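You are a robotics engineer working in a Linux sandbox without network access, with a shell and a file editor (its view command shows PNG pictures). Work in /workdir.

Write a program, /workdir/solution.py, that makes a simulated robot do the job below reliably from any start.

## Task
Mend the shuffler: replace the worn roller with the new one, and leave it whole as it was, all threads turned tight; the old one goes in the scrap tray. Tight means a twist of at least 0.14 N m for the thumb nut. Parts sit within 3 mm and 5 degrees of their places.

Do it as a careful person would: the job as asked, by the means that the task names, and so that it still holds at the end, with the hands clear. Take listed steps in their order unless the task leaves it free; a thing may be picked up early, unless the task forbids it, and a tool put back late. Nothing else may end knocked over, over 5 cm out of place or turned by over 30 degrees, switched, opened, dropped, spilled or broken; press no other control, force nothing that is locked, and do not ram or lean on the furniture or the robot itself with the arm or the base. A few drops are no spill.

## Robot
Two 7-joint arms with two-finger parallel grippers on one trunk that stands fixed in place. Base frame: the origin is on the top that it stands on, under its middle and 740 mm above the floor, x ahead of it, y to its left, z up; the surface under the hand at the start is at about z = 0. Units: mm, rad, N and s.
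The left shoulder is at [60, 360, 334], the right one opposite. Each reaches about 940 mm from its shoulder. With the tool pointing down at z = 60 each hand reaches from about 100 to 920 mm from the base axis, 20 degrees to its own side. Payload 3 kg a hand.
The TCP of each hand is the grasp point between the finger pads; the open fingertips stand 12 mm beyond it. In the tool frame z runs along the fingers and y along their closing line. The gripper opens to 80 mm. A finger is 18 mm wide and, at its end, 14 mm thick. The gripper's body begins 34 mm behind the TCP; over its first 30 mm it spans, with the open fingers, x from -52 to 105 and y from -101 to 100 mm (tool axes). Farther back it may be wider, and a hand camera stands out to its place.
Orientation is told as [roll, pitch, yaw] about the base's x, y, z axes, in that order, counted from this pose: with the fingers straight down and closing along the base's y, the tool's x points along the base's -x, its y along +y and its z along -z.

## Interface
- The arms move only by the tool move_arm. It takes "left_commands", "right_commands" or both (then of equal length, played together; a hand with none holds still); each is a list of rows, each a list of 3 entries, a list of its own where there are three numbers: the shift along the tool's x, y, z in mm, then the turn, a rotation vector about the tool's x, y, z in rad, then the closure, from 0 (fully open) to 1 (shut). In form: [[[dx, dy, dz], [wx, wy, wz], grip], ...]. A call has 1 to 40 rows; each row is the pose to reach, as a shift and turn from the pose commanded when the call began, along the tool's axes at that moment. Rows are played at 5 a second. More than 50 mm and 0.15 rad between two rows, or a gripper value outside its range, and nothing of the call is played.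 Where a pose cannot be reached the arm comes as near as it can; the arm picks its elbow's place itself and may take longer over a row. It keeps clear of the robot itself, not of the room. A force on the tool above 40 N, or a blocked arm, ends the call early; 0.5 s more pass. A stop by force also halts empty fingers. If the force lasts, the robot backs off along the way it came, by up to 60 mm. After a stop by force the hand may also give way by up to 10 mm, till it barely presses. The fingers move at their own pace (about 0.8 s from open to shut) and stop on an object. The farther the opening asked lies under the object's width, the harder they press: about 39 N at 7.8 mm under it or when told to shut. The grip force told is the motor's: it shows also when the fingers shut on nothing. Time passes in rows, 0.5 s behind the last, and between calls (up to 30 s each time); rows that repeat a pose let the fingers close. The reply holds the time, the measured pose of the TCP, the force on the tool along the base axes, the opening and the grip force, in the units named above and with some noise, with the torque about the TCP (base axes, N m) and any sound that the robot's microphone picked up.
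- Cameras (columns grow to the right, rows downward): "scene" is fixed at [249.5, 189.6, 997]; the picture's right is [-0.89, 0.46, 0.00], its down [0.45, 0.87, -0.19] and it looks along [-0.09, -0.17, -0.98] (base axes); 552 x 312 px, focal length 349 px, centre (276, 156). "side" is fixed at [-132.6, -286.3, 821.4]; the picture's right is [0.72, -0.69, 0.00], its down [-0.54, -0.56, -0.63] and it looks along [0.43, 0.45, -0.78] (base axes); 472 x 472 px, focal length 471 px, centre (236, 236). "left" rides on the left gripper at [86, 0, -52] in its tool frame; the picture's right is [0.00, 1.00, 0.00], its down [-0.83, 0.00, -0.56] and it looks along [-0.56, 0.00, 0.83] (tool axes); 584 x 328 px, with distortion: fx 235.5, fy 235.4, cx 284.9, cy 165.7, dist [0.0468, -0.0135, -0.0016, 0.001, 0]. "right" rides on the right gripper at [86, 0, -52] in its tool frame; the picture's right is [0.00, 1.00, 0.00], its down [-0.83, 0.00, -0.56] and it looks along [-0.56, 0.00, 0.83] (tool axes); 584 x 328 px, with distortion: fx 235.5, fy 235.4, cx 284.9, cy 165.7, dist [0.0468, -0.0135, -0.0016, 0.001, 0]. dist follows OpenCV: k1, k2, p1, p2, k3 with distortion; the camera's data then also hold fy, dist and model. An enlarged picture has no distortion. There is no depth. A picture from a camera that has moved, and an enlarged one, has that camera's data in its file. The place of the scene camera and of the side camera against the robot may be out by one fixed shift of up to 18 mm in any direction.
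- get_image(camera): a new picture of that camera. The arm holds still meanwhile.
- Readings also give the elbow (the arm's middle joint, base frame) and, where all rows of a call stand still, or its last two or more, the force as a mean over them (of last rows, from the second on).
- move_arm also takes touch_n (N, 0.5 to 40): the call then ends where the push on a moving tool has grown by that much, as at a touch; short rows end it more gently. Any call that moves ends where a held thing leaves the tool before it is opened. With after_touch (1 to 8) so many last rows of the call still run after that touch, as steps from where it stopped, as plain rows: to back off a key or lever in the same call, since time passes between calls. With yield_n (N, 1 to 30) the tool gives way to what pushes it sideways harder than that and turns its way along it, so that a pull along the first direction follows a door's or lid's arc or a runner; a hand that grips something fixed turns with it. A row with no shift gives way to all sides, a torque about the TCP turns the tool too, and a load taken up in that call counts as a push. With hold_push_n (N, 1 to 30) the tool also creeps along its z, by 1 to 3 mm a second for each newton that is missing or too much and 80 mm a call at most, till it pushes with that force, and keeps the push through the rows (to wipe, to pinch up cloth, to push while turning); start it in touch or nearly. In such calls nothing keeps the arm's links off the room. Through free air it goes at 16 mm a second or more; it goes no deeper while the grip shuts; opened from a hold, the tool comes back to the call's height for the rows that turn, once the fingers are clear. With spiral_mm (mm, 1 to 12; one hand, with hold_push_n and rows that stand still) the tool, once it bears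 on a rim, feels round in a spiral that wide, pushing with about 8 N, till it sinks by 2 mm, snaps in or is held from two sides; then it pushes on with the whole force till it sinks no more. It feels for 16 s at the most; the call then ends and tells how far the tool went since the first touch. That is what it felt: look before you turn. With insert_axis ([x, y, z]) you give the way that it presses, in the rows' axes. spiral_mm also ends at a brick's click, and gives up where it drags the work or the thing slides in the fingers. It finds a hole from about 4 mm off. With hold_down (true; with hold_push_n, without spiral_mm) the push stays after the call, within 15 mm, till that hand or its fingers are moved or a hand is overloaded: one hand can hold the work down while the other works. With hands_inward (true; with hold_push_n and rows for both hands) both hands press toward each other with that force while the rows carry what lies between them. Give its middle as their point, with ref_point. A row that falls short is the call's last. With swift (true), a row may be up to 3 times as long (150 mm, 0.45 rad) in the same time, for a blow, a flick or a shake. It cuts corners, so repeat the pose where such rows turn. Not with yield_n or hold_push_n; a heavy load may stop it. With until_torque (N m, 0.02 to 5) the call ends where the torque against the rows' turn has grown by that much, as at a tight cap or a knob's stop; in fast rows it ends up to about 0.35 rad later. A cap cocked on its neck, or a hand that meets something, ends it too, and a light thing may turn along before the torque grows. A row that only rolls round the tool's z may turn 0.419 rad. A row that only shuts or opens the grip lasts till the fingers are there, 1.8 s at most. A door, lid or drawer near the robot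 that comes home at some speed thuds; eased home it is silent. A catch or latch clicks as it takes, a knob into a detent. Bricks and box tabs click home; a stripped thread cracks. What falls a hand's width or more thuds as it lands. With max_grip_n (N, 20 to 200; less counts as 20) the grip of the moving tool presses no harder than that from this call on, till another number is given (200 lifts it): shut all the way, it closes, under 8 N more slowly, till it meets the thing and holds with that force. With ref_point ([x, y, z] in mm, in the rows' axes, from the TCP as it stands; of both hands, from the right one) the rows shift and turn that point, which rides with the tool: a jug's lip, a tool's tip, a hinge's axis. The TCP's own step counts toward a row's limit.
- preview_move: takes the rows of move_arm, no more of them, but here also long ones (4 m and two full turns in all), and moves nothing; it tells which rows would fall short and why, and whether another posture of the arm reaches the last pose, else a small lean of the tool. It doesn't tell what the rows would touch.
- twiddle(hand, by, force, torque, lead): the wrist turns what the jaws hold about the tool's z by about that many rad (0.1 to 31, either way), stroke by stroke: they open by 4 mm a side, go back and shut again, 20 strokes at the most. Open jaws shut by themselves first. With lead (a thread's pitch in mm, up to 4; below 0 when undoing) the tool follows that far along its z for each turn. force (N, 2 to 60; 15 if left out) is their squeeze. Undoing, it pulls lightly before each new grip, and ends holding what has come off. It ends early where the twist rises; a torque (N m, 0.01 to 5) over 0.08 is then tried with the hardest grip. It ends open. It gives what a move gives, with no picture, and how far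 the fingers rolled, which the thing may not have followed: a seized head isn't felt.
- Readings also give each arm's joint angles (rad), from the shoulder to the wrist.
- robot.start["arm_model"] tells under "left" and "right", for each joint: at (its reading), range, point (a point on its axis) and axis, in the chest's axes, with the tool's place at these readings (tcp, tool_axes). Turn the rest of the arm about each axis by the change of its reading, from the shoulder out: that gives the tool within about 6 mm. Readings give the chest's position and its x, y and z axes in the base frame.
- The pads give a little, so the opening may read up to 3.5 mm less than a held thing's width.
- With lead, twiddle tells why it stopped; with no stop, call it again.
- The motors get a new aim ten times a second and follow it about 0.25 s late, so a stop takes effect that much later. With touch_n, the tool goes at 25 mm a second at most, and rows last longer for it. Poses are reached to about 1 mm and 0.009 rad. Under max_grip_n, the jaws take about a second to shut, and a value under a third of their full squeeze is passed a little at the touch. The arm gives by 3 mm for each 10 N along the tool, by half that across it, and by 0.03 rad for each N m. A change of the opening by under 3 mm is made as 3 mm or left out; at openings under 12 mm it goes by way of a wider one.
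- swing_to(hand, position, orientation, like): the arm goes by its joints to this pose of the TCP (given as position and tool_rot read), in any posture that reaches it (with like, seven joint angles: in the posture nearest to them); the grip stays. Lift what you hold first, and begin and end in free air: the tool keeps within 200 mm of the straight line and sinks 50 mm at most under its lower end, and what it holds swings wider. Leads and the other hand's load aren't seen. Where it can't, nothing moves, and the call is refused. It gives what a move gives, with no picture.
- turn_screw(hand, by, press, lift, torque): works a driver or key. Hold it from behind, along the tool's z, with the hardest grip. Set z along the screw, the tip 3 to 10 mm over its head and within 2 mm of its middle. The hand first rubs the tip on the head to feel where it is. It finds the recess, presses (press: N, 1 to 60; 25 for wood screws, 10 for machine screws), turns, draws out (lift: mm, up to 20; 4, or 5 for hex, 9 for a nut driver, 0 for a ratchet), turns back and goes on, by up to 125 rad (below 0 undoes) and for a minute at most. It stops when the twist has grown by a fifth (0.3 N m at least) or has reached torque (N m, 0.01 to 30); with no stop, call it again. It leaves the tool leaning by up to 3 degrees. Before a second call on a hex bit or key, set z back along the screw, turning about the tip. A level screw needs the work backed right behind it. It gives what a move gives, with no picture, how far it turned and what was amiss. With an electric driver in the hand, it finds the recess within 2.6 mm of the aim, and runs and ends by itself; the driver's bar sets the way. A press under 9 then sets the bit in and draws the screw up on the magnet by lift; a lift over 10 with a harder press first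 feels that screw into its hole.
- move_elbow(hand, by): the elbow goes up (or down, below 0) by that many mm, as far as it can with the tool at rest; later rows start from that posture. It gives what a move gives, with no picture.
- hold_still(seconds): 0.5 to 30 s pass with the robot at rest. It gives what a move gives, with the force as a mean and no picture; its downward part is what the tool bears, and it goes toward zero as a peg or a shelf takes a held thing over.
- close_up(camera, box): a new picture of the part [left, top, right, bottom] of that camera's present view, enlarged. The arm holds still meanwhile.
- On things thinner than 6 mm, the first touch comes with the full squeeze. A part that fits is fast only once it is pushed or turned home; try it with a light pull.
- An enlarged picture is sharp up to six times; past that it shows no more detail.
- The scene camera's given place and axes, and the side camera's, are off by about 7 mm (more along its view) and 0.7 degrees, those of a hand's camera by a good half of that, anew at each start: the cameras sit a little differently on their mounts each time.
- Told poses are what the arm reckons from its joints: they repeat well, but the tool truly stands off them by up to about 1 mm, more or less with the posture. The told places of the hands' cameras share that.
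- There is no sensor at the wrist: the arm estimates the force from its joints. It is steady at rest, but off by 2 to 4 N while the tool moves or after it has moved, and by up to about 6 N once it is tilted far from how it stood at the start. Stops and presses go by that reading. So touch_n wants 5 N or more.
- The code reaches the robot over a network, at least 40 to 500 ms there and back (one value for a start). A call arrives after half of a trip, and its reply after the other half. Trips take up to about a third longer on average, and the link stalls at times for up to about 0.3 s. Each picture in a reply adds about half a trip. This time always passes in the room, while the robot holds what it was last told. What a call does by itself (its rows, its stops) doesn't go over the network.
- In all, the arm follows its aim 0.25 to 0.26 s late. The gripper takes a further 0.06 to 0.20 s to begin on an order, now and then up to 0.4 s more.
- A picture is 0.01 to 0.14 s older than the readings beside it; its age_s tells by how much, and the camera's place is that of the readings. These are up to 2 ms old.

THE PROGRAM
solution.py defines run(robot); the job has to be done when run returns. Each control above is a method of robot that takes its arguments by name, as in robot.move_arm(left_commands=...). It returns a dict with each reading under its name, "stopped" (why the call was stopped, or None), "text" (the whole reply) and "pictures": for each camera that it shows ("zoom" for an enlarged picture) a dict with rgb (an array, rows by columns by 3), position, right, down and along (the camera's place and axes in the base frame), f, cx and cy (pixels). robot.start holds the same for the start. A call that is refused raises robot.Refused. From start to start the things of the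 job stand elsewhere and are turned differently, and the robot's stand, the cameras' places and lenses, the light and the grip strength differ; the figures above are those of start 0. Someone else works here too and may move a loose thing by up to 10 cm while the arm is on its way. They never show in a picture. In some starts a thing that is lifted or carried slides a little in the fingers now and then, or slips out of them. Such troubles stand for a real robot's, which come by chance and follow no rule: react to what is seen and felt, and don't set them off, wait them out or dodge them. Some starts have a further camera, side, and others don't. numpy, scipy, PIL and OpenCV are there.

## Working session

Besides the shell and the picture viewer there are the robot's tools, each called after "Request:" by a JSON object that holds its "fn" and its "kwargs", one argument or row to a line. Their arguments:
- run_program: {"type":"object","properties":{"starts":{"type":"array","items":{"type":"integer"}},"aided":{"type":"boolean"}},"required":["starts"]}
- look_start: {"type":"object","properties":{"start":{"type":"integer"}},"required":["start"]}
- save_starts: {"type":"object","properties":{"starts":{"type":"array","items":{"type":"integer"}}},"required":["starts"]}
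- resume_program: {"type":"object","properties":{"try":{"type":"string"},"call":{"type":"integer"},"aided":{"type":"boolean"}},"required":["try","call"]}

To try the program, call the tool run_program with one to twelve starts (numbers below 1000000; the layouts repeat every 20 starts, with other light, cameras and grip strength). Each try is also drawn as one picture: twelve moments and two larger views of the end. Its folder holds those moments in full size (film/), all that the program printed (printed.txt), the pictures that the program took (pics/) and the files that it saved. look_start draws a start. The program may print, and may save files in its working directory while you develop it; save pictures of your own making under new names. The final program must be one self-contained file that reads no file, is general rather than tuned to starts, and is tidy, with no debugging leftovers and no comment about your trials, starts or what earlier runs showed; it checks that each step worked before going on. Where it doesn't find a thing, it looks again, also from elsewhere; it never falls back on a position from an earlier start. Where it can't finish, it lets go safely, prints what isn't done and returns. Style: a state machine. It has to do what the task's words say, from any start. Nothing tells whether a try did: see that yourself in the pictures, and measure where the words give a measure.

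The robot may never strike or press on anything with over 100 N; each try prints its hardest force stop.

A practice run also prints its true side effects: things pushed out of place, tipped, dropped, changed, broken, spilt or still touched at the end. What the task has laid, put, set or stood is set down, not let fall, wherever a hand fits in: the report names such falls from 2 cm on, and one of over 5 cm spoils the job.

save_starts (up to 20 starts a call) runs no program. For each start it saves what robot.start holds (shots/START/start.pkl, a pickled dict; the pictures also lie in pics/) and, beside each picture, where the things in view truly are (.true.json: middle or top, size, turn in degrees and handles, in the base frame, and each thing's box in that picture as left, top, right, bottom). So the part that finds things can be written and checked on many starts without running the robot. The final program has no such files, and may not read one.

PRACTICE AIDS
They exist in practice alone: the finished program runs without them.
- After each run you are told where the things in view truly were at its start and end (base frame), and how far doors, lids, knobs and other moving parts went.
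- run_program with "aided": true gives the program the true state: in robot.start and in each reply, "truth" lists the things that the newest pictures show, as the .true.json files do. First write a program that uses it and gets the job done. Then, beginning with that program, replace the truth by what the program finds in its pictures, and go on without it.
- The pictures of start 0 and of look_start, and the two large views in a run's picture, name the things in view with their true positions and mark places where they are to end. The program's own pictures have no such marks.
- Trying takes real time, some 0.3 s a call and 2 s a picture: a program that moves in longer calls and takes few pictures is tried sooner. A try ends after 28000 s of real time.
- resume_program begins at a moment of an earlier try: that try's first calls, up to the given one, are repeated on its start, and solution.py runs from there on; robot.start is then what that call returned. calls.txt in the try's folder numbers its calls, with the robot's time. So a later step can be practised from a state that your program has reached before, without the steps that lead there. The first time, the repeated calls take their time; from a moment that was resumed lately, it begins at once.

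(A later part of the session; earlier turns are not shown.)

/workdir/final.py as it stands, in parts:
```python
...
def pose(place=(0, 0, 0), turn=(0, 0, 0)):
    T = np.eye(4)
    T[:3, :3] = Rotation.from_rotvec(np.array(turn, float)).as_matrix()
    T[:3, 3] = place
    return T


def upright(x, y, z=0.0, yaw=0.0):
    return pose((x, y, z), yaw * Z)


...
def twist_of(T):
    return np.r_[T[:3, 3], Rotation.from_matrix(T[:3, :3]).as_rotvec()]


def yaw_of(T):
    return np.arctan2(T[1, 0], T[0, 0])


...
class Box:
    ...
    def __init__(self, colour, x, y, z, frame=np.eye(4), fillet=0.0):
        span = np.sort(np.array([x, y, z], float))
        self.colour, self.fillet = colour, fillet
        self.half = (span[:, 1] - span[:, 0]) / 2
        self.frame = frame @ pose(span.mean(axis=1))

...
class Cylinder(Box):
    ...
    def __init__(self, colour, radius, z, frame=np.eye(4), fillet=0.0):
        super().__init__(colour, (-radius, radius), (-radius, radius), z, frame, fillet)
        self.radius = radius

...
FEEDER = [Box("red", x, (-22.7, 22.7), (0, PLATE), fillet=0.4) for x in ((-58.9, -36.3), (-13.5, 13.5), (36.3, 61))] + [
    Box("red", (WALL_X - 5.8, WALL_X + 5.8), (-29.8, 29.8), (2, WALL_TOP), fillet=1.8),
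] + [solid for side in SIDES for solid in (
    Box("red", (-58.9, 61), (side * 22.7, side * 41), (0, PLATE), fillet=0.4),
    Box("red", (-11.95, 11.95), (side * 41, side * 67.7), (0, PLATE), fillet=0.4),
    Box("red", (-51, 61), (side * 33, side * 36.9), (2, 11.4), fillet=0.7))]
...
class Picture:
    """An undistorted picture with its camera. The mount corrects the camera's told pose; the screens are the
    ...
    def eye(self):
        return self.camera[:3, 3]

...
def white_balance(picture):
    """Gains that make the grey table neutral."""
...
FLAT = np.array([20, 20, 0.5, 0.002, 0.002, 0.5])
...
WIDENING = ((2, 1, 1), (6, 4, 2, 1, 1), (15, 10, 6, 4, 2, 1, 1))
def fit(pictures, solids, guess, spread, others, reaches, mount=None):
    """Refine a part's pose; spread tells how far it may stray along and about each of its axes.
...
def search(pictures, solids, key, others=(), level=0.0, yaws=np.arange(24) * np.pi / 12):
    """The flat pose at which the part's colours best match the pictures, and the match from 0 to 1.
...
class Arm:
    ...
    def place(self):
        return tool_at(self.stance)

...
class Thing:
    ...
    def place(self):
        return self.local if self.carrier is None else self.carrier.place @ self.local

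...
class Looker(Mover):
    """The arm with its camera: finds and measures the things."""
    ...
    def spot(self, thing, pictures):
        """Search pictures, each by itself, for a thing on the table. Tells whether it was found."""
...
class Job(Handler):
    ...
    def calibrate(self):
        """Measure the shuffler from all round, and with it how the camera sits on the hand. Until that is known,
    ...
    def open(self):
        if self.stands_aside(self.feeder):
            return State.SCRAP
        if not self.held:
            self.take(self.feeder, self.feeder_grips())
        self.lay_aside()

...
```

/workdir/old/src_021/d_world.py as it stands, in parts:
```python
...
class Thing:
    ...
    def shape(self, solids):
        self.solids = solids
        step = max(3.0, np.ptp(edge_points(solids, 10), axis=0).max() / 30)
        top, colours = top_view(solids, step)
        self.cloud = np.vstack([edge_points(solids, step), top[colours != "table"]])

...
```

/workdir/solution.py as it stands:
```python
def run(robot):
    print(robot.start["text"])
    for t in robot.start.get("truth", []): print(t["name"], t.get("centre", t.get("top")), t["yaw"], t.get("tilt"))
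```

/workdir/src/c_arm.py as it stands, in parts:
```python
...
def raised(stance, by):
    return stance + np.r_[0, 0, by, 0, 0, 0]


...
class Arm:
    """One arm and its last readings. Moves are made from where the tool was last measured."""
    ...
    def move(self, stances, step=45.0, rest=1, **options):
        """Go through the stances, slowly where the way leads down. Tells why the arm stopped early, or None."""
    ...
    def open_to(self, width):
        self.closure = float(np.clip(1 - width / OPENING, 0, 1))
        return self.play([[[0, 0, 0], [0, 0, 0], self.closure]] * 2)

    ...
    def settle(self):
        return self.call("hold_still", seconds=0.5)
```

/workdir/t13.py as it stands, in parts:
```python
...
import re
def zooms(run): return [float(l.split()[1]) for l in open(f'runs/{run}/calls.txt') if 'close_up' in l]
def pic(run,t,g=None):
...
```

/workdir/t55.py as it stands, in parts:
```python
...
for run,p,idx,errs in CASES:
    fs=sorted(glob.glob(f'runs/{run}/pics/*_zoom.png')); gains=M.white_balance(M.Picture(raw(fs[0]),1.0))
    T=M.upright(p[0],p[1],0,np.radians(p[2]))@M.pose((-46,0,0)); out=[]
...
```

View /workdir/runs/057_start1051/film.png

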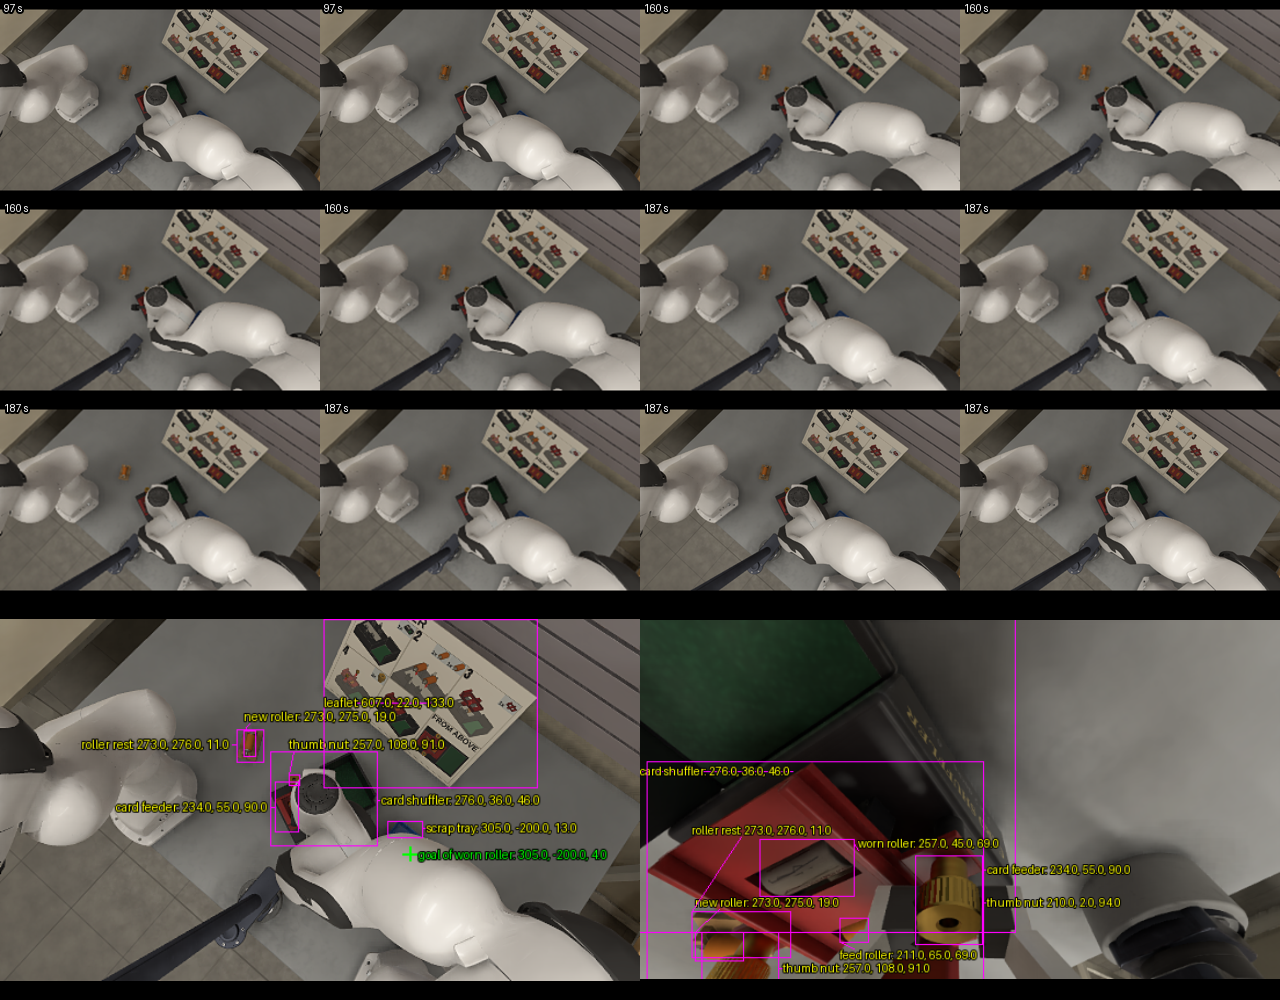

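```bash
cd /workdir; ls runs | tail -4; cmp solution.py final_055.py; grep -l "passed its limit" runs/*/log.txt runs/*/printed.txt 2>/dev/null | tail -30
```

```text
055_start1059
056_start1051
057_start1051
058_start1051
solution.py final_055.py differ: byte 1, line 1
runs/014_start7/log.txt
runs/016_start1/log.txt
runs/017_start7/log.txt
runs/019_start26/log.txt
runs/020_start200032/log.txt
runs/021_start200005/log.txt
runs/024_start100002/log.txt
runs/031_start500191/log.txt
runs/032_start500162/log.txt
runs/016_start1/printed.txt
runs/021_start200005/printed.txt
runs/028_start400006/printed.txt
runs/046_start1010/printed.txt
runs/055_start1051/printed.txt
runs/057_start1051/printed.txt
```

```bash
cd /workdir; cat src/a_model.py src/c_arm.py > x_base.py; cat > x_probe.py <<'E'

def show(tag, a):
    r = a.reply
    print(tag, r["t"], r["right_position"], r["right_tool_rot"], "F", r["right_ft_force"], "T", r["right_torque"], "w", r["right_grip_width"], "q", r["right_joint angles"], (r["stopped"] or "")[:90])
def run(robot):
    a = Arm(robot, "right"); a.closure = 1.0
    print(robot.start["text"].split("chest axes")[-1]); show("start", a)
    for k in range(3):
        a.settle(); show("still", a)
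    s = a.stance
    a.open_to(38); show("open", a)
    for k in range(2):
        a.move([raised(s, 8)], step=3.0); show("up", a)
        a.move([s], step=3.0); show("down", a)
    for t in a.robot.close_up(camera="right", box=[0,0,584,328]).get("truth", []): print(t["name"], t.get("centre", t.get("top")), t["yaw"], t.get("tilt"))
E
cat x_base.py x_probe.py > solution.py; grep -n "passed its limit" runs/0{14_start7,17_start7,19_start26,20_start200032,24_start100002,31_start500191,32_start500162,16_start1,21_start200005}/log.txt | cut -c1-330 | grep "#"; cat runs/046_start1010/printed.txt | head -30
```

```text
runs/014_start7/log.txt:85:  262.8    #66 move_arm {'right_commands': 6, 'touch_n': 5.0} -> [380.4, -99.7, 30.4] [0.003, 0.002, -0.466] F [-1.5, 1.3, 1.8] w 20.2 45.1 el [242, -298, 598] >> head pan, tilt: [-0.086, 1.086] | stops so far: 1, the hardest at 40 N | stopped in row 4 (right hand): the force on the tool passed its lim
runs/014_start7/log.txt:96:  269.2    #72 move_arm {'right_commands': 6, 'touch_n': 5.0} -> [380.0, -100.3, 30.1] [-0.003, -0.001, -0.466] F [-0.9, 0.2, 1.7] w 20.2 44.4 el [241, -296, 598] >> head pan, tilt: [-0.086, 1.086] | stops so far: 2, the hardest at 40 N | stopped in row 4 (right hand): the force on the tool passed its 
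runs/017_start7/log.txt:127:  525.5    #115 move_arm {'right_commands': 11, 'touch_n': 5.0} -> [419.5, -179.6, 24.5] [-0.002, -0.042, -2.883] F [-0.2, 1.5, 1.5] w 20.5 47.5 el [247, -323, 599] >> stopped in row 11 (right hand): the force on the tool passed its limit at 40 N (the readings are from after the stop); the commanded p
runs/019_start26/log.txt:647: 1037.8    #522 move_arm {'right_commands': 19} -> [589.2, -275.5, 61.3] [-0.007, -0.014, 1.072] F [0.1, 1.4, -1.6] w 20.4 39.4 el [281, -468, 548] >> stopped in row 18 (right hand): the force on the tool passed its limit at 91 N (the readings are from after the stop); the commanded pose is now the m
runs/020_start200032/log.txt:158:  623.1    #145 move_arm {'right_commands': 11, 'touch_n': 5.0} -> [359.4, 0.4, 24.3] [0.003, -0.037, 2.042] F [0.5, 1.0, -2.2] w 21.8 42.5 el [222, -225, 582] >> stopped in row 11 (right hand): the force on the tool passed its limit at 40 N (the readings are from after the stop); the commanded p
runs/024_start100002/log.txt:319:  808.9    #296 move_arm {'right_commands': 4, 'touch_n': 7.0} -> [369.6, -10.8, 36.5] [0.002, 0.007, 0.916] F [0.5, 1.6, 0.6] w 42.1 0.0 q56 [-0.4, 0.3] >> stopped in row 4 (right hand): the force on the tool passed its limit at 40 N (the readings are from after the stop); the commanded pose is 
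runs/024_start100002/log.txt:386:  897.9    #359 move_arm {'right_commands': 4, 'touch_n': 7.0} -> [364.8, -16.4, 36.0] [0.001, 0.009, 0.925] F [-0.3, 0.9, 0.8] w 42.1 0.1 q56 [-0.6, 0.3] >> stopped in row 4 (right hand): the force on the tool passed its limit at 40 N (the readings are from after the stop); the commanded pose is
runs/024_start100002/log.txt:419:  943.7    #391 move_arm {'right_commands': 4, 'touch_n': 7.0} -> [370.6, -10.1, 35.9] [0.0, 0.004, 1.07] F [0.4, 1.3, 0.9] w 42.1 0.0 q56 [-0.4, 0.3] >> stopped in row 4 (right hand): the force on the tool passed its limit at 40 N (the readings are from after the stop); the commanded pose is now
runs/024_start100002/log.txt:574: 1134.8    #535 move_arm {'right_commands': 4, 'touch_n': 7.0} -> [370.1, -10.2, 36.4] [0.0, 0.002, 0.747] F [-1.3, 0.6, 1.3] w 38.9 0.0 q56 [-0.3, 0.3] >> stopped in row 4 (right hand): the force on the tool passed its limit at 40 N (the readings are from after the stop); the commanded pose is n
runs/031_start500191/log.txt:408:  875.9    #369 move_arm {'right_commands': 2} -> [199.1, -17.6, 101.6] [0.014, -0.211, 1.167] F [-0.3, -2.4, 3.6] w 10.0 0.6 q56 [-0.7, 0.0] >> stopped in row 1 (right hand): the force on the tool passed its limit at 74 N (the readings are from after the stop); the commanded pose is now the meas
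runs/032_start500162/log.txt:109:  175.4    #110 move_arm {'right_commands': 11, 'hold_push_n': 5} -> [371.0, -5.8, 50.0] [0.0, 0.002, 1.047] F [0.2, 0.5, -0.3] w 10.0 0.0 q56 [-0.3, 0.3] >> stopped in row 5 (right hand): the force on the tool passed its limit at 40 N (the readings are from after the stop); the commanded pose is
runs/032_start500162/log.txt:614:  965.4    #647 move_arm {'right_commands': 10, 'hold_push_n': 5} -> [219.9, 48.9, 33.9] [0.001, 0.002, -3.138] F [1.1, -1.6, 0.5] w 10.0 0.1 q56 [0.3, 0.2] >> stopped in row 2 (right hand): the force on the tool passed its limit at 40 N (the readings are from after the stop); the commanded pose 
runs/016_start1/log.txt:159:  599.9    #138 move_arm {'right_commands': 12} -> [271.2, 97.9, 99.3] [-0.012, -0.019, 1.548] F [1.2, 0.2, 2.0] w 22.4 38.2 el [169, -223, 609] >> stops so far: 1, the hardest at 95 N | stopped in row 6 (right hand): the force on the tool passed its limit at 95 N (the readings are from after the stop
runs/021_start200005/log.txt:193:  547.6    #236 move_arm {'right_commands': 10} -> [282.6, 28.8, 85.5] [0.182, 0.004, 1.074] F [2.4, 0.4, 0.7] w 37.0 0.1 el [153, -239, 623] >> stopped in row 10 (right hand): the force on the tool passed its limit at 75 N (the readings are from after the stop); the commanded pose is now the mea
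runs/021_start200005/log.txt:278:  706.1    #330 move_arm {'right_commands': 8} -> [278.3, 29.6, 86.0] [0.195, 0.0, 1.07] F [0.4, -2.0, -1.3] w 39.0 0.0 el [162, -248, 623] >> stopped in row 8 (right hand): the force on the tool passed its limit at 65 N (the readings are from after the stop); the commanded pose is now the measur
runs/021_start200005/log.txt:293:  730.9    #345 move_arm {'right_commands': 19} -> [279.1, 28.9, 85.6] [0.204, 0.003, 1.068] F [0.0, -3.5, -1.6] w 39.0 0.1 el [163, -247, 623] >> stopped in row 19 (right hand): the force on the tool passed its limit at 83 N (the readings are from after the stop); the commanded pose is now the m
t: 109.3
left_position: [-140.2, 710.0, 400.2]
left_tool_rot: [-0.003, -0.002, 2.103]
left_ft_force: [1.1, -0.1, 0.3]
left_torque: [-0.09, 0.05, -0.04]
left_grip_width: 80.1
left_gripper_force: 0.0
left_joint angles: [-1.107, -0.738, -0.784, 2.356, -0.503, 1.382, 0.464]
left_elbow: [-68.2, 235.0, 607.0]
right_position: [169.0, 66.8, 104.9]
right_tool_rot: [0.004, -0.002, 2.267]
right_ft_force: [1.5, 0.9, -0.3]
right_torque: [-0.26, 0.32, 0.01]
right_grip_width: 20.7
right_gripper_force: 32.5
right_joint angles: [0.415, 0.237, 0.834, 2.58, -0.417, 0.436, -0.649]
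right_elbow: [151.9, -252.0, 628.0]
chest position: [-0.0, 0.0, 334.1]
chest axes: [[1.0, 0.0, 0.0], [0.0, 1.0, 0.0], [0.0, 0.0, 1.0]]
stops so far: 1, the hardest at 43 N
stopped: the force on the tool passed its limit at 43 N (the readings are from after the stop); the commanded pose is now the measured one
fingers rolled: -9.774
strokes: 4
the force on the tool passed its limit at 43 N (the readings are from after the stop); the commanded pose is now the measured one
```

Request:
{"fn": "resume_program", "kwargs": {
  "try": "055_start1051",
  "call": 56,
  "aided": true
}}

```text
start 1051: the program ran to its end; ended at 205 s after 9 calls; force stops 1, the hardest at 52 N; side effects: none; picture: runs/059_start1051/film.png
truly, at the start (base frame, mm): card shuffler middle [277.0, 42.0, 46.0], turned -26.0 degrees; card feeder middle [236.0, 62.0, 90.0], turned -26.0 degrees; feed roller middle [213.0, 73.0, 69.0], turned -26.0 degrees; new roller middle [273.0, 275.0, 19.0], turned -62.0 degrees; thumb nut middle [210.0, 11.0, 91.0], turned -26.0 degrees; thumb nut middle [260.0, 115.0, 91.0], turned -26.0 degrees; worn roller middle [258.0, 52.0, 69.0], turned -26.0 degrees; scrap tray top [305.0, -200.0, 4.0], turned -90.0 degrees; leaflet middle [607.0, 22.0, 133.0], turned -92.0 degrees; scrap tray middle [305.0, -200.0, 13.0], turned -90.0 degrees
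truly, at the end (base frame, mm): card shuffler middle [275.0, 35.0, 46.0], turned -24.0 degrees; card feeder middle [233.0, 53.0, 90.0], turned -24.0 degrees; feed roller middle [210.0, 64.0, 69.0], turned -24.0 degrees; new roller middle [273.0, 275.0, 19.0], turned -62.0 degrees; thumb nut middle [209.0, 1.0, 94.0], turned -9.0 degrees; thumb nut middle [256.0, 107.0, 91.0], turned -24.0 degrees; worn roller middle [256.0, 44.0, 69.0], turned -24.0 degrees; scrap tray top [305.0, -200.0, 4.0], turned -90.0 degrees; scrap tray middle [305.0, -200.0, 13.0], turned -90.0 degrees; roller rest middle [273.0, 276.0, 11.0], turned -62.0 degrees; leaflet middle [607.0, 22.0, 133.0], turned -92.0 degrees
: [[1.0, 0.0, -0.0001], [0.0, 1.0, 0.0], [0.0001, 0.0, 1.0]]
stops so far: 2, the hardest at 52 N
stopped in row 2 (right hand): the force on the tool passed its limit at 52 N (the readings are from after the stop); the commanded pose is now the measured one
start 191.2 [208.6, 1.3, 106.4] [0.005, 0.005, 2.201] F [0.0, 1.3, -3.6] T [0.15, -0.08, 0.15] w 20.6 q [0.225, 0.068, 0.92, 2.749, -0.161, 0.361, -0.906] stopped in row 2 (right hand): the force on the tool passed its limit at 52 N (the reading
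still 192.7 [208.6, 1.2, 106.3] [0.003, 0.005, 2.201] F [0.3, 0.8, -0.8] T [0.17, -0.2, 0.01] w 20.6 q [0.227, 0.068, 0.92, 2.751, -0.162, 0.36, -0.902] 
still 194.1 [208.6, 1.2, 106.3] [0.003, 0.005, 2.201] F [0.4, 0.6, -0.8] T [0.17, -0.21, 0.02] w 20.6 q [0.225, 0.068, 0.92, 2.751, -0.162, 0.36, -0.904] 
still 195.5 [208.6, 1.2, 106.3] [0.003, 0.005, 2.201] F [0.6, 0.8, -0.8] T [0.17, -0.2, 0.02] w 20.6 q [0.225, 0.068, 0.92, 2.751, -0.161, 0.36, -0.904] 
open 197.0 [208.6, 1.2, 106.3] [0.003, 0.005, 2.201] F [0.7, 0.9, -0.7] T [0.04, -0.1, -0.03] w 37.7 q [0.225, 0.068, 0.92, 2.751, -0.162, 0.36, -0.904] 
up 198.8 [208.6, 1.1, 114.2] [0.003, 0.005, 2.201] F [2.1, 1.4, -0.3] T [-0.1, -0.03, -0.12] w 37.7 q [0.218, 0.023, 0.953, 2.754, -0.054, 0.382, -0.981] 
down 200.5 [208.2, 1.3, 106.6] [0.003, 0.005, 2.201] F [1.2, 1.5, 0.3] T [-0.09, -0.02, -0.08] w 37.7 q [0.223, 0.066, 0.925, 2.751, -0.155, 0.361, -0.908] 
up 202.2 [209.0, 0.7, 114.2] [0.003, 0.005, 2.201] F [0.9, 2.0, -0.3] T [-0.25, 0.05, -0.13] w 37.7 q [0.215, 0.021, 0.955, 2.754, -0.052, 0.38, -0.983] 
down 203.9 [208.4, 1.4, 106.6] [0.005, 0.005, 2.201] F [0.9, 2.0, 0.3] T [-0.13, -0.04, -0.1] w 37.7 q [0.222, 0.066, 0.925, 2.751, -0.157, 0.361, -0.906] 
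card shuffler [275.0, 35.0, 46.0] -24.0 0
card feeder [233.0, 53.0, 90.0] -24.0 0
feed roller [210.0, 64.0, 69.0] -24.0 11
new roller [273.0, 275.0, 19.0] -62.0 11
thumb nut [209.0, 1.0, 94.0] -9.0 0
thumb nut [256.0, 107.0, 91.0] -24.0 0
worn roller [256.0, 44.0, 69.0] -24.0 11
scrap tray [305.0, -200.0, 4.0] -90.0 None
scrap tray [305.0, -200.0, 13.0] -90.0 0
roller rest [273.0, 276.0, 11.0] -62.0 0
leaflet [607.0, 22.0, 133.0] -92.0 0
```

```bash
cd /workdir; cp final_055.py solution.py; cat runs/055_start1053/printed.txt; grep -h "twiddle" runs/0[34]*/log.txt | grep -o "STOP.*" | sed 's/[0-9.]\+/N/g' | sort | uniq -c; grep -h "twiddle" runs/04*/log.txt | grep "'by': -31" | grep STOP | head -2 | cut -c1-600; grep -n twiddle runs/055_start1053/calls.txt; wc -l runs/055_start1053/calls.txt; ls runs/055_start1053/pics | wc -l
```

```text
While putting the card feeder back: the card feeder is not where it was.
While putting the card feeder back: the fingers did not get the card feeder.
While putting the card feeder back: the fingers did not get the card feeder.
While putting the card feeder back: the fingers did not get the card feeder.
While putting the card feeder back: the fingers did not get the card feeder.
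While putting the card feeder back: the fingers did not get the card feeder.
While putting the card feeder back: the fingers did not get the card feeder.
While putting the card feeder back: the fingers did not get the card feeder.
While putting the card feeder back: the fingers did not get the card feeder.
While putting the card feeder back: the fingers did not get the card feeder.
While putting the card feeder back: the fingers met something at the card feeder.
While putting the card feeder back: the fingers met something at the card feeder.
While putting the card feeder back: the fingers met something at the card feeder.
While putting the card feeder back: the fingers did not get the card feeder.
While putting the card feeder back: the fingers met something at the card feeder.
While putting the card feeder back: the fingers met something at the card feeder.
Not done: putting the card feeder back; screwing the thumb nuts tight; checking the work.
     43 STOP it has come off its thread and is still held
     41 STOP the twist at the wrist rose to the torque asked for
      1 STOP the wrist has no room to roll
  259.2    #55 twiddle {'hand': 'right', 'by': -31, 'lead': -1.0, 'force': 35} -> [248.5, 170.8, 113.0] [0.005, -0.004, -1.082] F [-0.9, -1.0, -1.4] w 20.7 34.8 q56 [-0.9, 0.9] >> fingers rolled: -9.425 | strokes: 4 | stopped: it has come off its thread and is still held STOP it has come off its thread and is still held
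  481.0    #97 twiddle {'hand': 'right', 'by': -31, 'lead': -1.0, 'force': 35} -> [363.7, 184.3, 112.5] [0.002, -0.005, -1.419] F [-0.6, -1.4, -2.0] w 20.7 33.9 q56 [-0.8, 0.9] >> fingers rolled: -6.283 | strokes: 3 | stopped: it has come off its thread and is still held STOP it has come off its thread and is still held
49:49 135.8 s twiddle
52:52 210.7 s twiddle
55:55 243.2 s twiddle
91:91 359.7 s twiddle
94:94 434.4 s twiddle
97:97 466.8 s twiddle
863 runs/055_start1053/calls.txt
332
```

View /workdir/runs/055_start1053/film.png

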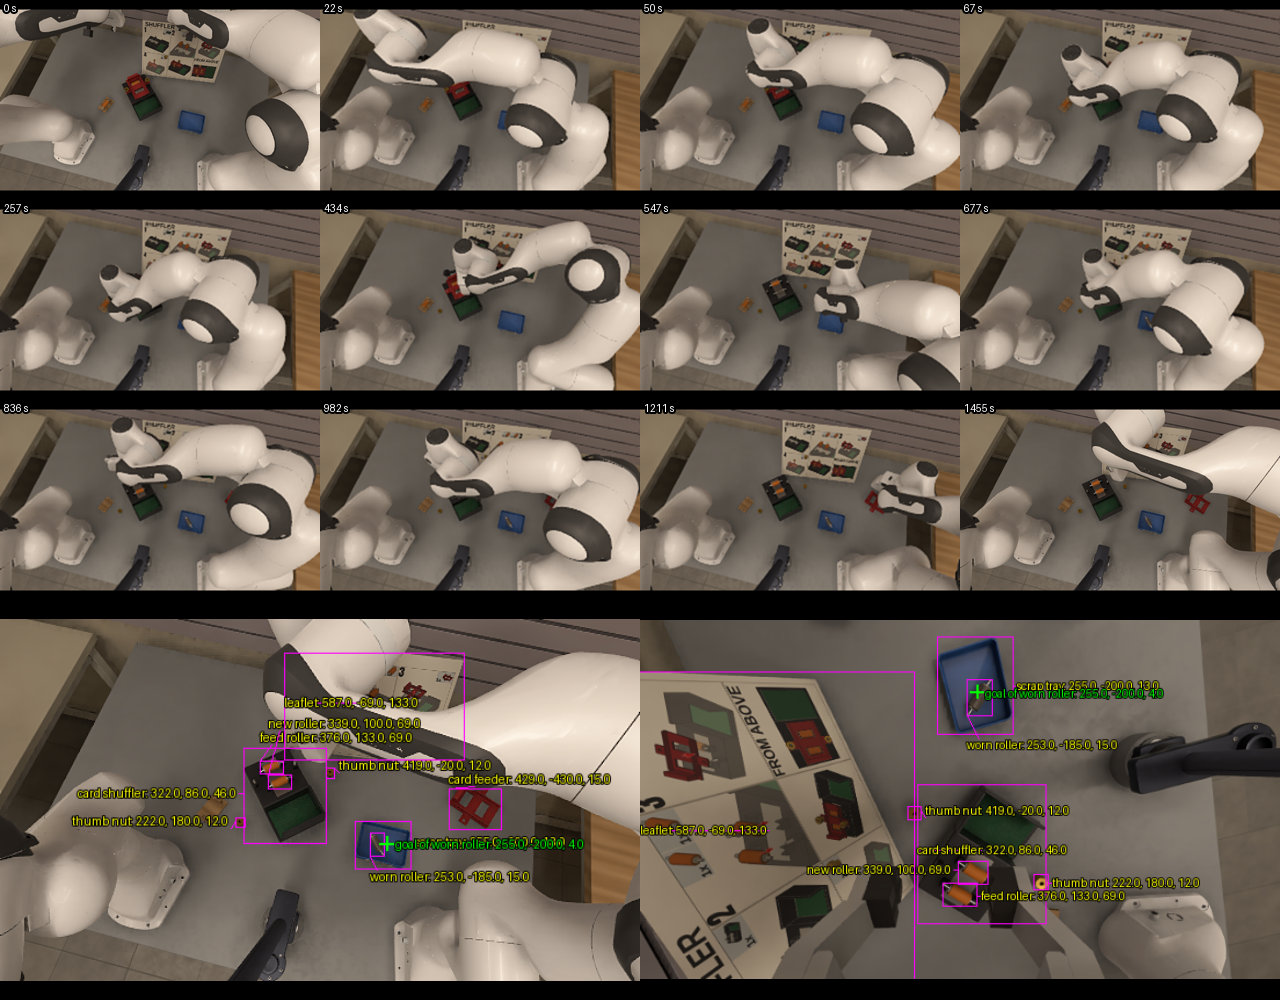

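```bash
cd /workdir; cat > t56.py <<'E'
import sys, glob, json, cv2, numpy as np
run = sys.argv[1]; t0, t1 = float(sys.argv[2]), float(sys.argv[3])
calls = [l.split() for l in open(f'runs/{run}/calls.txt')]
cu = [(int(c[0]), float(c[1])) for c in calls if c[3] == 'close_up']
zs = sorted(glob.glob(f'runs/{run}/pics/*_zoom.png'))
print(len(cu), len(zs))
ims = []
for (n, t), z in zip(cu, zs):
    if t0 <= t <= t1:
        im = cv2.imread(z); s = min(400 / im.shape[1], 260 / im.shape[0]); im = cv2.resize(im, None, fx=s, fy=s)
        c = np.zeros((260, 400, 3), 'u1'); c[:im.shape[0], :im.shape[1]] = im
        cv2.putText(c, f'#{n} {t} {z.split("/")[-1][:3]}', (3, 14), 0, 0.5, (0, 255, 255), 1); ims.append(c)
while len(ims) % 4: ims.append(0 * ims[0])
cv2.imwrite('v/a.png', np.vstack([np.hstack(ims[i:i + 4]) for i in range(0, len(ims), 4)]))
E
python3 t56.py 055_start1053 745 860
```

```text
162 162
```

View /workdir/v/a.png

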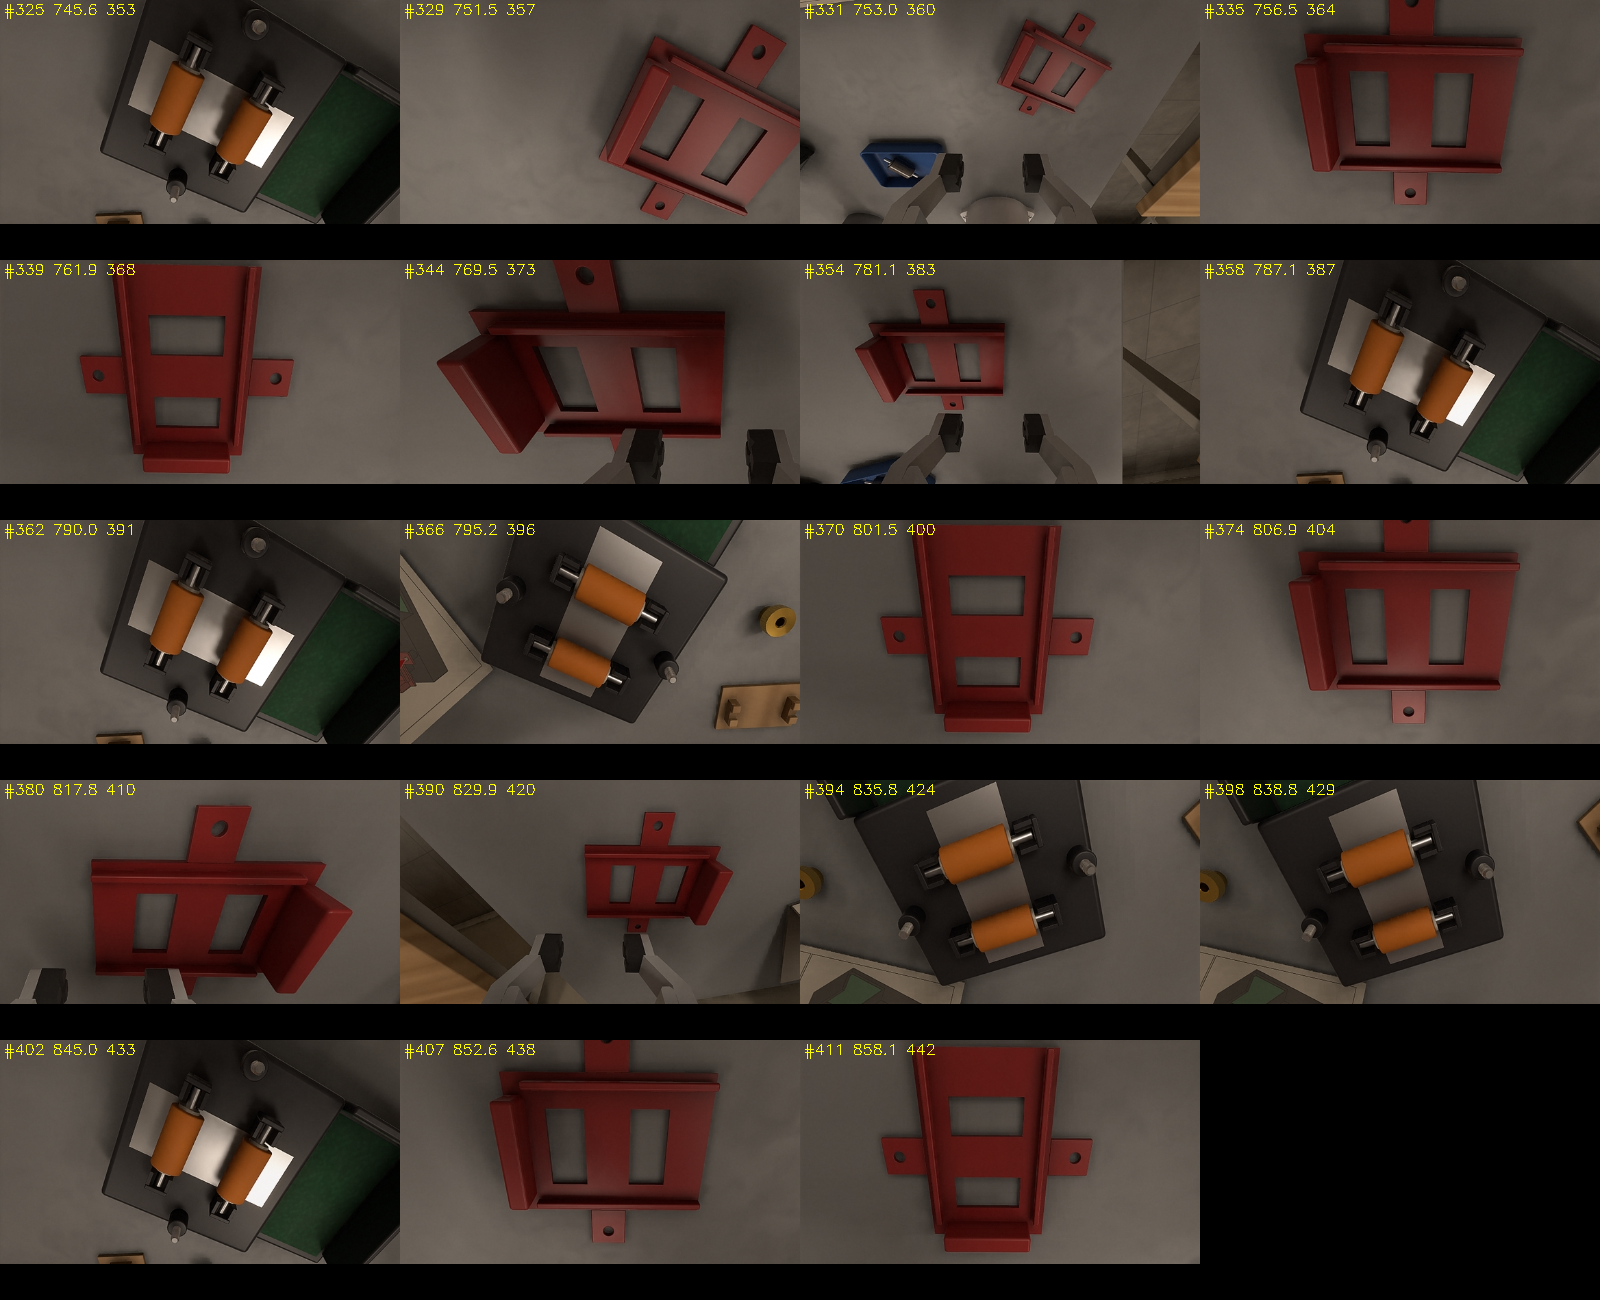

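```bash
cd /workdir; cat t55.py | head -30; cat > t57.py <<'E'
import sys, glob, json, cv2, numpy as np
from final import *
np.set_printoptions(precision=2, suppress=True)
def load(z):
    raw = json.load(open(z[:-4] + '.json')); raw['rgb'] = cv2.imread(z)[..., ::-1]; return raw
run = 'runs/055_start1053/pics/'
zs = sorted(glob.glob(run + '*_zoom.png'))
gains = white_balance(Picture(load(zs[0]), 1.0)); print(gains)
P = {k: Picture(load(run + '%d_zoom.png' % k), gains) for k in (360, 364, 368, 373, 383, 400, 404, 410, 420, 438, 442)}
T0 = upright(429, -430, 0, np.radians(-113))
for ks in [(k,) for k in P] + [(364, 368), (400, 404)]:
    out = []
    for turn in (0, np.pi):
        T, s, _ = fit([P[k] for k in ks], FEEDER, T0 @ pose(turn=turn * Z), FLAT, (), WIDENING[2])
        out += [round(s, 2), T[:3, 3].round(1), round(np.degrees(yaw_of(T)), 1)]
    print(ks, *out)
for k in (360, 383, 420):
    T, s = search([P[k]], FEEDER, 'red'); print(k, s, T[:3, 3], np.degrees(yaw_of(T)))
E
python3 t57.py
```

```text
import cv2, numpy as np, glob, json, sys, importlib
np.set_printoptions(precision=1, suppress=True, linewidth=200)
M=importlib.import_module(sys.argv[1])
def raw(f):
    d=json.load(open(f[:-3]+'json')); d['rgb']=cv2.imread(f)[...,::-1]; return d
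CASES=[('054_start1040',(313,132,-84),(11,12,13,14),[(0,0),(0,-4),(0,4),(4,0),(-4,0)]),
       ('054_start1041',(174,101,-91),(4,5,6,7),[(0,0),(12,0),(0,12),(-12,0),(0,-12),(11,11)]),
       ('053_start1031',(277,42,-26),(4,5,6,7),[(0,0),(12,0),(0,12),(-12,0),(0,-12),(11,11)]),
       ('054_start1043',(228,97,-141),(4,5,6,7),[(0,0),(12,0),(0,12),(-12,0),(0,-12),(11,11)])]
for run,p,idx,errs in CASES:
    fs=sorted(glob.glob(f'runs/{run}/pics/*_zoom.png')); gains=M.white_balance(M.Picture(raw(fs[0]),1.0))
    T=M.upright(p[0],p[1],0,np.radians(p[2]))@M.pose((-46,0,0)); out=[]
    for e in errs:
        def pic(f):
            d=raw(f); d['position']=np.array(d['position'])+e[0]*np.array(d['right'])+e[1]*np.array(d['down']); return M.Picture(d,gains)
        j=M.Job.__new__(M.Job); M.Looker.__init__,old=(lambda s,r:None),M.Looker.__init__; M.Job.__init__(j,None); M.Looker.__init__=old
        j.arm=object(); j.mount=np.eye(4); j.place_leaflet=lambda:None; j.find=lambda t:None
        queue=[pic(fs[i]) for i in idx]; j.view=lambda t,taken:queue.pop(0)
        first=j.fit_thing; j.shuffler.put(T); over=pic(fs[2]); j.spot(j.shuffler,[over])
        try: j.calibrate(); out.append('ok %.1f m%.0f'%(M.length((j.shuffler.place-T)[:2,3]),M.length(j.mount[:2,3])))
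        except M.Retry as r: out.append('RETRY')
    print(run,out,flush=True)
[0.92 1.   1.1 ]
(360,) 0.41 [ 430.9 -421.8   -0.1] -113.4 0.33 [ 430.1 -423.6   -0. ] 66.7
(364,) 0.39 [ 431.5 -426.4   -2. ] -113.6 0.48 [ 431.5 -426.3   -2.2] 66.5
(368,) 0.3 [ 430.4 -431.8   -0.5] -113.9 0.4 [ 430.6 -431.4   -1.7] 66.1
(373,) 0.23 [ 432.3 -430.2   -0.5] -113.4 0.2 [ 432.5 -429.8   -0.4] 66.6
(383,) 0.29 [ 432.1 -429.1   -1.6] -113.4 0.39 [ 432.1 -428.7   -2.2] 66.7
(400,) 0.28 [ 430.5 -431.9   -0.5] -114.0 0.4 [ 430.8 -431.4   -2.6] 66.4
(404,) 0.31 [ 431.5 -426.7   -1.7] -113.6 0.38 [ 434.1 -426.9   -0.8] 67.0
(410,) 0.25 [ 423.4 -435.1   -0.5] -113.5 0.2 [ 424.  -433.4   -0.1] 66.6
(420,) 0.41 [ 425.8 -432.9   -2.5] -113.4 0.38 [ 425.6 -432.8   -1.7] 66.6
(438,) 0.31 [ 431.5 -426.5   -1.5] -113.6 0.39 [ 434.2 -426.9   -0.8] 66.9
(442,) 0.22 [ 430.7 -431.5   -0.4] -113.3 0.42 [ 430.8 -431.6   -2.4] 66.3
(364, 368) 0.38 [ 431.5 -430.6   -5.2] -113.6 0.33 [ 430.7 -431.1   -3.8] 66.6
(400, 404) 0.49 [ 431.9 -430.3   -6.7] -113.5 0.34 [ 430.5 -431.1   -3.6] 66.6
360 0.7509358944961482 [ 432.79 -418.59    0.  ] -115.4625
383 0.8805056210604231 [ 432.92 -431.54    0.  ] -114.11250000000005
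420 0.9070176859291232 [ 423.91 -433.43    0.  ] -113.58750000000002
```

```bash
cd /workdir; cat > t57.py <<'E'
import sys, glob, json, cv2, numpy as np
import final as M
from final import *
np.set_printoptions(precision=2, suppress=True)
def load(z):
    raw = json.load(open(z[:-4] + '.json')); raw['rgb'] = cv2.imread(z)[..., ::-1]; return raw
run = 'runs/055_start1053/pics/'
zs = sorted(glob.glob(run + '*_zoom.png'))
gains = white_balance(Picture(load(zs[0]), 1.0))
j=M.Job.__new__(M.Job); M.Looker.__init__,old=(lambda s,r:None),M.Looker.__init__; M.Job.__init__(j,None); M.Looker.__init__=old
j.arm=object(); j.mount=np.eye(4); j.place_leaflet=lambda:None; j.find=lambda t:None
queue=[Picture(load(zs[i]), gains) for i in (4,5,6,7)]; j.view=lambda t,taken:queue.pop(0)
j.spot(j.shuffler,[Picture(load(zs[2]), gains)]); j.calibrate(); print(twist_of(j.mount), j.shuffler.place[:3,3])
P = {k: Picture(load(run + '%d_zoom.png' % k), gains, j.mount) for k in (360, 364, 368, 373, 383, 400, 404, 410, 420, 438, 442)}
T0 = upright(429, -430, 0, np.radians(-113))
for ks in [(k,) for k in P] + [(364, 368), (400, 404)]:
    out = []
    for turn in (0, np.pi):
        T, s, _ = fit([P[k] for k in ks], FEEDER, T0 @ pose(turn=turn * Z), FLAT, (), WIDENING[1])
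        out += [round(s, 2), T[:3, 3].round(1), round(np.degrees(yaw_of(T)), 1)]
    print(ks, *out)
for k in (360, 383, 420):
    T, s = search([P[k]], FEEDER, 'red'); print(k, s, T[:3, 3], np.degrees(yaw_of(T)))
E
python3 t57.py
```

```text
[ 3.15  3.69 -7.14 -0.    0.   -0.01] [357.68 117.46  -0.79]
(360,) 0.91 [ 429.8 -428.2   -0.4] -113.0 0.67 [ 429.  -430.    -0.6] 67.0
(364,) 0.98 [ 429.5 -428.4   -0.6] -113.0 0.72 [ 429.5 -428.5   -0.6] 67.0
(368,) 0.99 [ 429.7 -428.7   -0.6] -113.1 0.74 [ 429.7 -428.7   -0.4] 66.9
(373,) 0.9 [ 429.4 -428.7   -0.5] -113.0 0.65 [ 429.5 -429.    -0.2] 66.9
(383,) 0.96 [ 429.5 -428.8   -0.5] -113.1 0.64 [ 429.6 -429.1   -0.2] 66.9
(400,) 0.99 [ 429.7 -428.6   -0.6] -113.1 0.71 [ 429.6 -428.7   -0.4] 66.9
(404,) 0.98 [ 429.5 -428.4   -0.7] -113.1 0.77 [ 429.5 -428.5   -0.8] 67.0
(410,) 0.93 [ 429.  -428.8   -0.5] -113.1 0.69 [ 428.9 -428.9   -0.5] 66.9
(420,) 1.0 [ 429.1 -428.8   -0.4] -113.1 0.77 [ 429.1 -428.8   -0.3] 66.9
(438,) 0.98 [ 429.4 -428.3   -0.7] -113.0 0.75 [ 429.5 -428.4   -0.6] 67.1
(442,) 0.99 [ 429.7 -428.8   -0.4] -113.1 0.73 [ 429.7 -428.9   -0.3] 66.9
(364, 368) 0.99 [ 429.7 -428.6   -0.6] -113.1 0.73 [ 429.6 -428.7   -0.3] 67.0
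(400, 404) 0.99 [ 429.6 -428.5   -0.7] -113.1 0.75 [ 429.6 -428.6   -0.5] 66.9
360 0.7661960630317849 [ 431.93 -427.46    0.  ] 67.08749999999999
383 0.9140986406884225 [ 428.01 -428.53    0.  ] -112.76249999999999
420 0.9105006018463445 [ 429.92 -429.48    0.  ] -113.69999999999997
```

```bash
cd /workdir; cat runs/055_start1052/printed.txt; grep -n twiddle runs/055_start1052/calls.txt | cut -d: -f2 | paste - - - - - ; echo; for r in 044_start1002 045_start1012 053_start1032; do echo $r; cat runs/$r/printed.txt;  grep twiddle runs/$r/calls.txt | paste - - - - - -; done; ls -d runs/*12 runs/*32 runs/*52 runs/*72 runs/*92 2>/dev/null; grep -h -B3 -A6 "no room to roll" runs/0[34]*/log.txt | cut -c1-300
```

```text
While taking off the thumb nuts: the arm stopped on its way: the arm fell short.
While taking off the thumb nuts: a thumb nut does not come off.
The shuffler is mended.
70 172.1 s twiddle	73 248.9 s twiddle	76 296.4 s twiddle	112 417.3 s twiddle	115 484.9 s twiddle
118 553.4 s twiddle	121 621.2 s twiddle	124 688.6 s twiddle	127 756.4 s twiddle	130 824.6 s twiddle
133 889.4 s twiddle	136 954.1 s twiddle	139 1028.2 s twiddle	142 1093.2 s twiddle	145 1169.2 s twiddle
178 1278.6 s twiddle	181 1343.4 s twiddle	184 1408.2 s twiddle	187 1443.0 s twiddle	455 1923.5 s twiddle
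458 1987.2 s twiddle	461 2024.6 s twiddle	462 2037.2 s twiddle	519 2193.2 s twiddle	522 2263.1 s twiddle
525 2326.7 s twiddle	528 2391.0 s twiddle	531 2463.1 s twiddle	532 2485.3 s twiddle	

044_start1002
While screwing the thumb nuts tight: the thumb nut is not seen in its place.
The shuffler is mended.
49 149.9 s twiddle	52 226.1 s twiddle	55 271.6 s twiddle	90 388.6 s twiddle	93 464.4 s twiddle	96 510.5 s twiddle
338 951.8 s twiddle	341 1014.2 s twiddle	344 1051.5 s twiddle	345 1060.2 s twiddle	397 1149.2 s twiddle	398 1157.9 s twiddle
448 1291.1 s twiddle	451 1353.7 s twiddle	454 1390.2 s twiddle	455 1399.4 s twiddle		
045_start1012
The shuffler is mended.
57 161.0 s twiddle	60 233.8 s twiddle	63 266.5 s twiddle	101 395.9 s twiddle	104 463.1 s twiddle	107 530.4 s twiddle
110 597.4 s twiddle	113 664.3 s twiddle	116 731.5 s twiddle	119 754.6 s twiddle	370 1226.2 s twiddle	373 1298.4 s twiddle
376 1325.2 s twiddle	377 1334.1 s twiddle	431 1493.5 s twiddle	434 1557.1 s twiddle	437 1626.2 s twiddle	440 1695.9 s twiddle
443 1756.8 s twiddle	444 1779.0 s twiddle				
053_start1032
The shuffler is mended.
67 144.6 s twiddle	70 219.9 s twiddle	73 266.6 s twiddle	111 385.1 s twiddle	114 452.8 s twiddle	117 520.0 s twiddle
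120 586.6 s twiddle	123 652.2 s twiddle	126 718.9 s twiddle	129 741.5 s twiddle	377 1124.0 s twiddle	380 1188.4 s twiddle
383 1225.3 s twiddle	384 1234.3 s twiddle	438 1353.8 s twiddle	441 1416.7 s twiddle	444 1481.1 s twiddle	447 1550.4 s twiddle
450 1620.4 s twiddle	451 1650.7 s twiddle				
runs/010_start12
runs/012_start12
runs/013_start12
runs/020_start200032
runs/021_start200032
runs/023_start300012
runs/043_start52
runs/045_start1012
runs/053_start1032
runs/055_start1052
 1785.2    #461 move_arm {'right_commands': 2} -> [183.4, 207.4, 101.3] [0.004, -0.004, -0.545] F [-2.6, 1.8, -1.8] w 33.1 0.0 q56 [0.0, 0.6]  
 1786.2    #462 move_arm {'right_commands': 2} -> [183.5, 207.4, 103.1] [-0.004, 0.0, -0.544] F [-3.4, 0.9, -2.5] w 33.1 0.2 q56 [0.0, 0.6]  
 1811.1    #463 twiddle {'hand': 'right', 'by': 31, 'lead': 1.0, 'force': 20, 'torque': 0.22} -> [183.0, 207.5, 102.8] [-0.002, -0.002, -0.415] F [-1.5, 1.1, -0.1] w 33.1 0.1 q56 [-0.0, 0.6] >> fingers rolled: 0.576 | strokes: 3 | stopped: the twist at the wrist rose to the torque asked for STOP the
 1813.8    #464 twiddle {'hand': 'right', 'by': 1.5, 'lead': 1.0, 'force': 20, 'torque': 0.28} -> [183.0, 207.5, 102.8] [-0.002, -0.002, -0.415] F [-2.0, -0.4, 1.9] w 20.9 19.6 q56 [-0.0, 0.6] >> fingers rolled: 0.0 | strokes: 0 | stopped: the wrist has no room to roll STOP the wrist has no room to 
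 1815.2    #465 move_arm {'right_commands': 2} -> [183.0, 207.5, 102.8] [-0.002, -0.002, -0.415] F [-1.7, 1.1, 0.1] w 38.0 0.0 q56 [-0.0, 0.6]  
 1816.2    #466 move_arm {'right_commands': 2} -> [182.6, 207.9, 138.1] [-0.002, -0.002, -0.415] F [-2.5, -0.6, -1.7] w 38.0 0.1 q56 [-0.0, 0.7]  
 1818.1    #468 move_arm {'right_commands': 6} -> [191.6, 139.1, 204.4] [-0.002, -0.002, -0.415] F [-2.0, 0.9, -1.9] w 38.0 0.0 q56 [-0.0, 0.7]  
 1819.2       truth card shuffler [215, 140, 46] -15/0; card feeder [171, 152, 90] -15/0; feed roller [146, 158, 69] -15/11; new roller [193, 145, 69] -15/11; thumb nut [155, 95, 91] 78/0; thumb nut [184, 208, 91] -159/0
 1819.2  fit209 shuffler confirm pics 1 share 0.85 [168.2 151.8  -0.5  -0.    0.  -14.6] d [-0.82 -0.07 -0.46 -0.    0.    0.53]  0.1s
 1819.2  fit210 shuffler confirm pics 1 share 0.85 [168.2 151.8  -0.5  -0.    0.  -14.6] d [-0.83 -0.07 -0.46 -0.    0.    0.53]  0.1s
```

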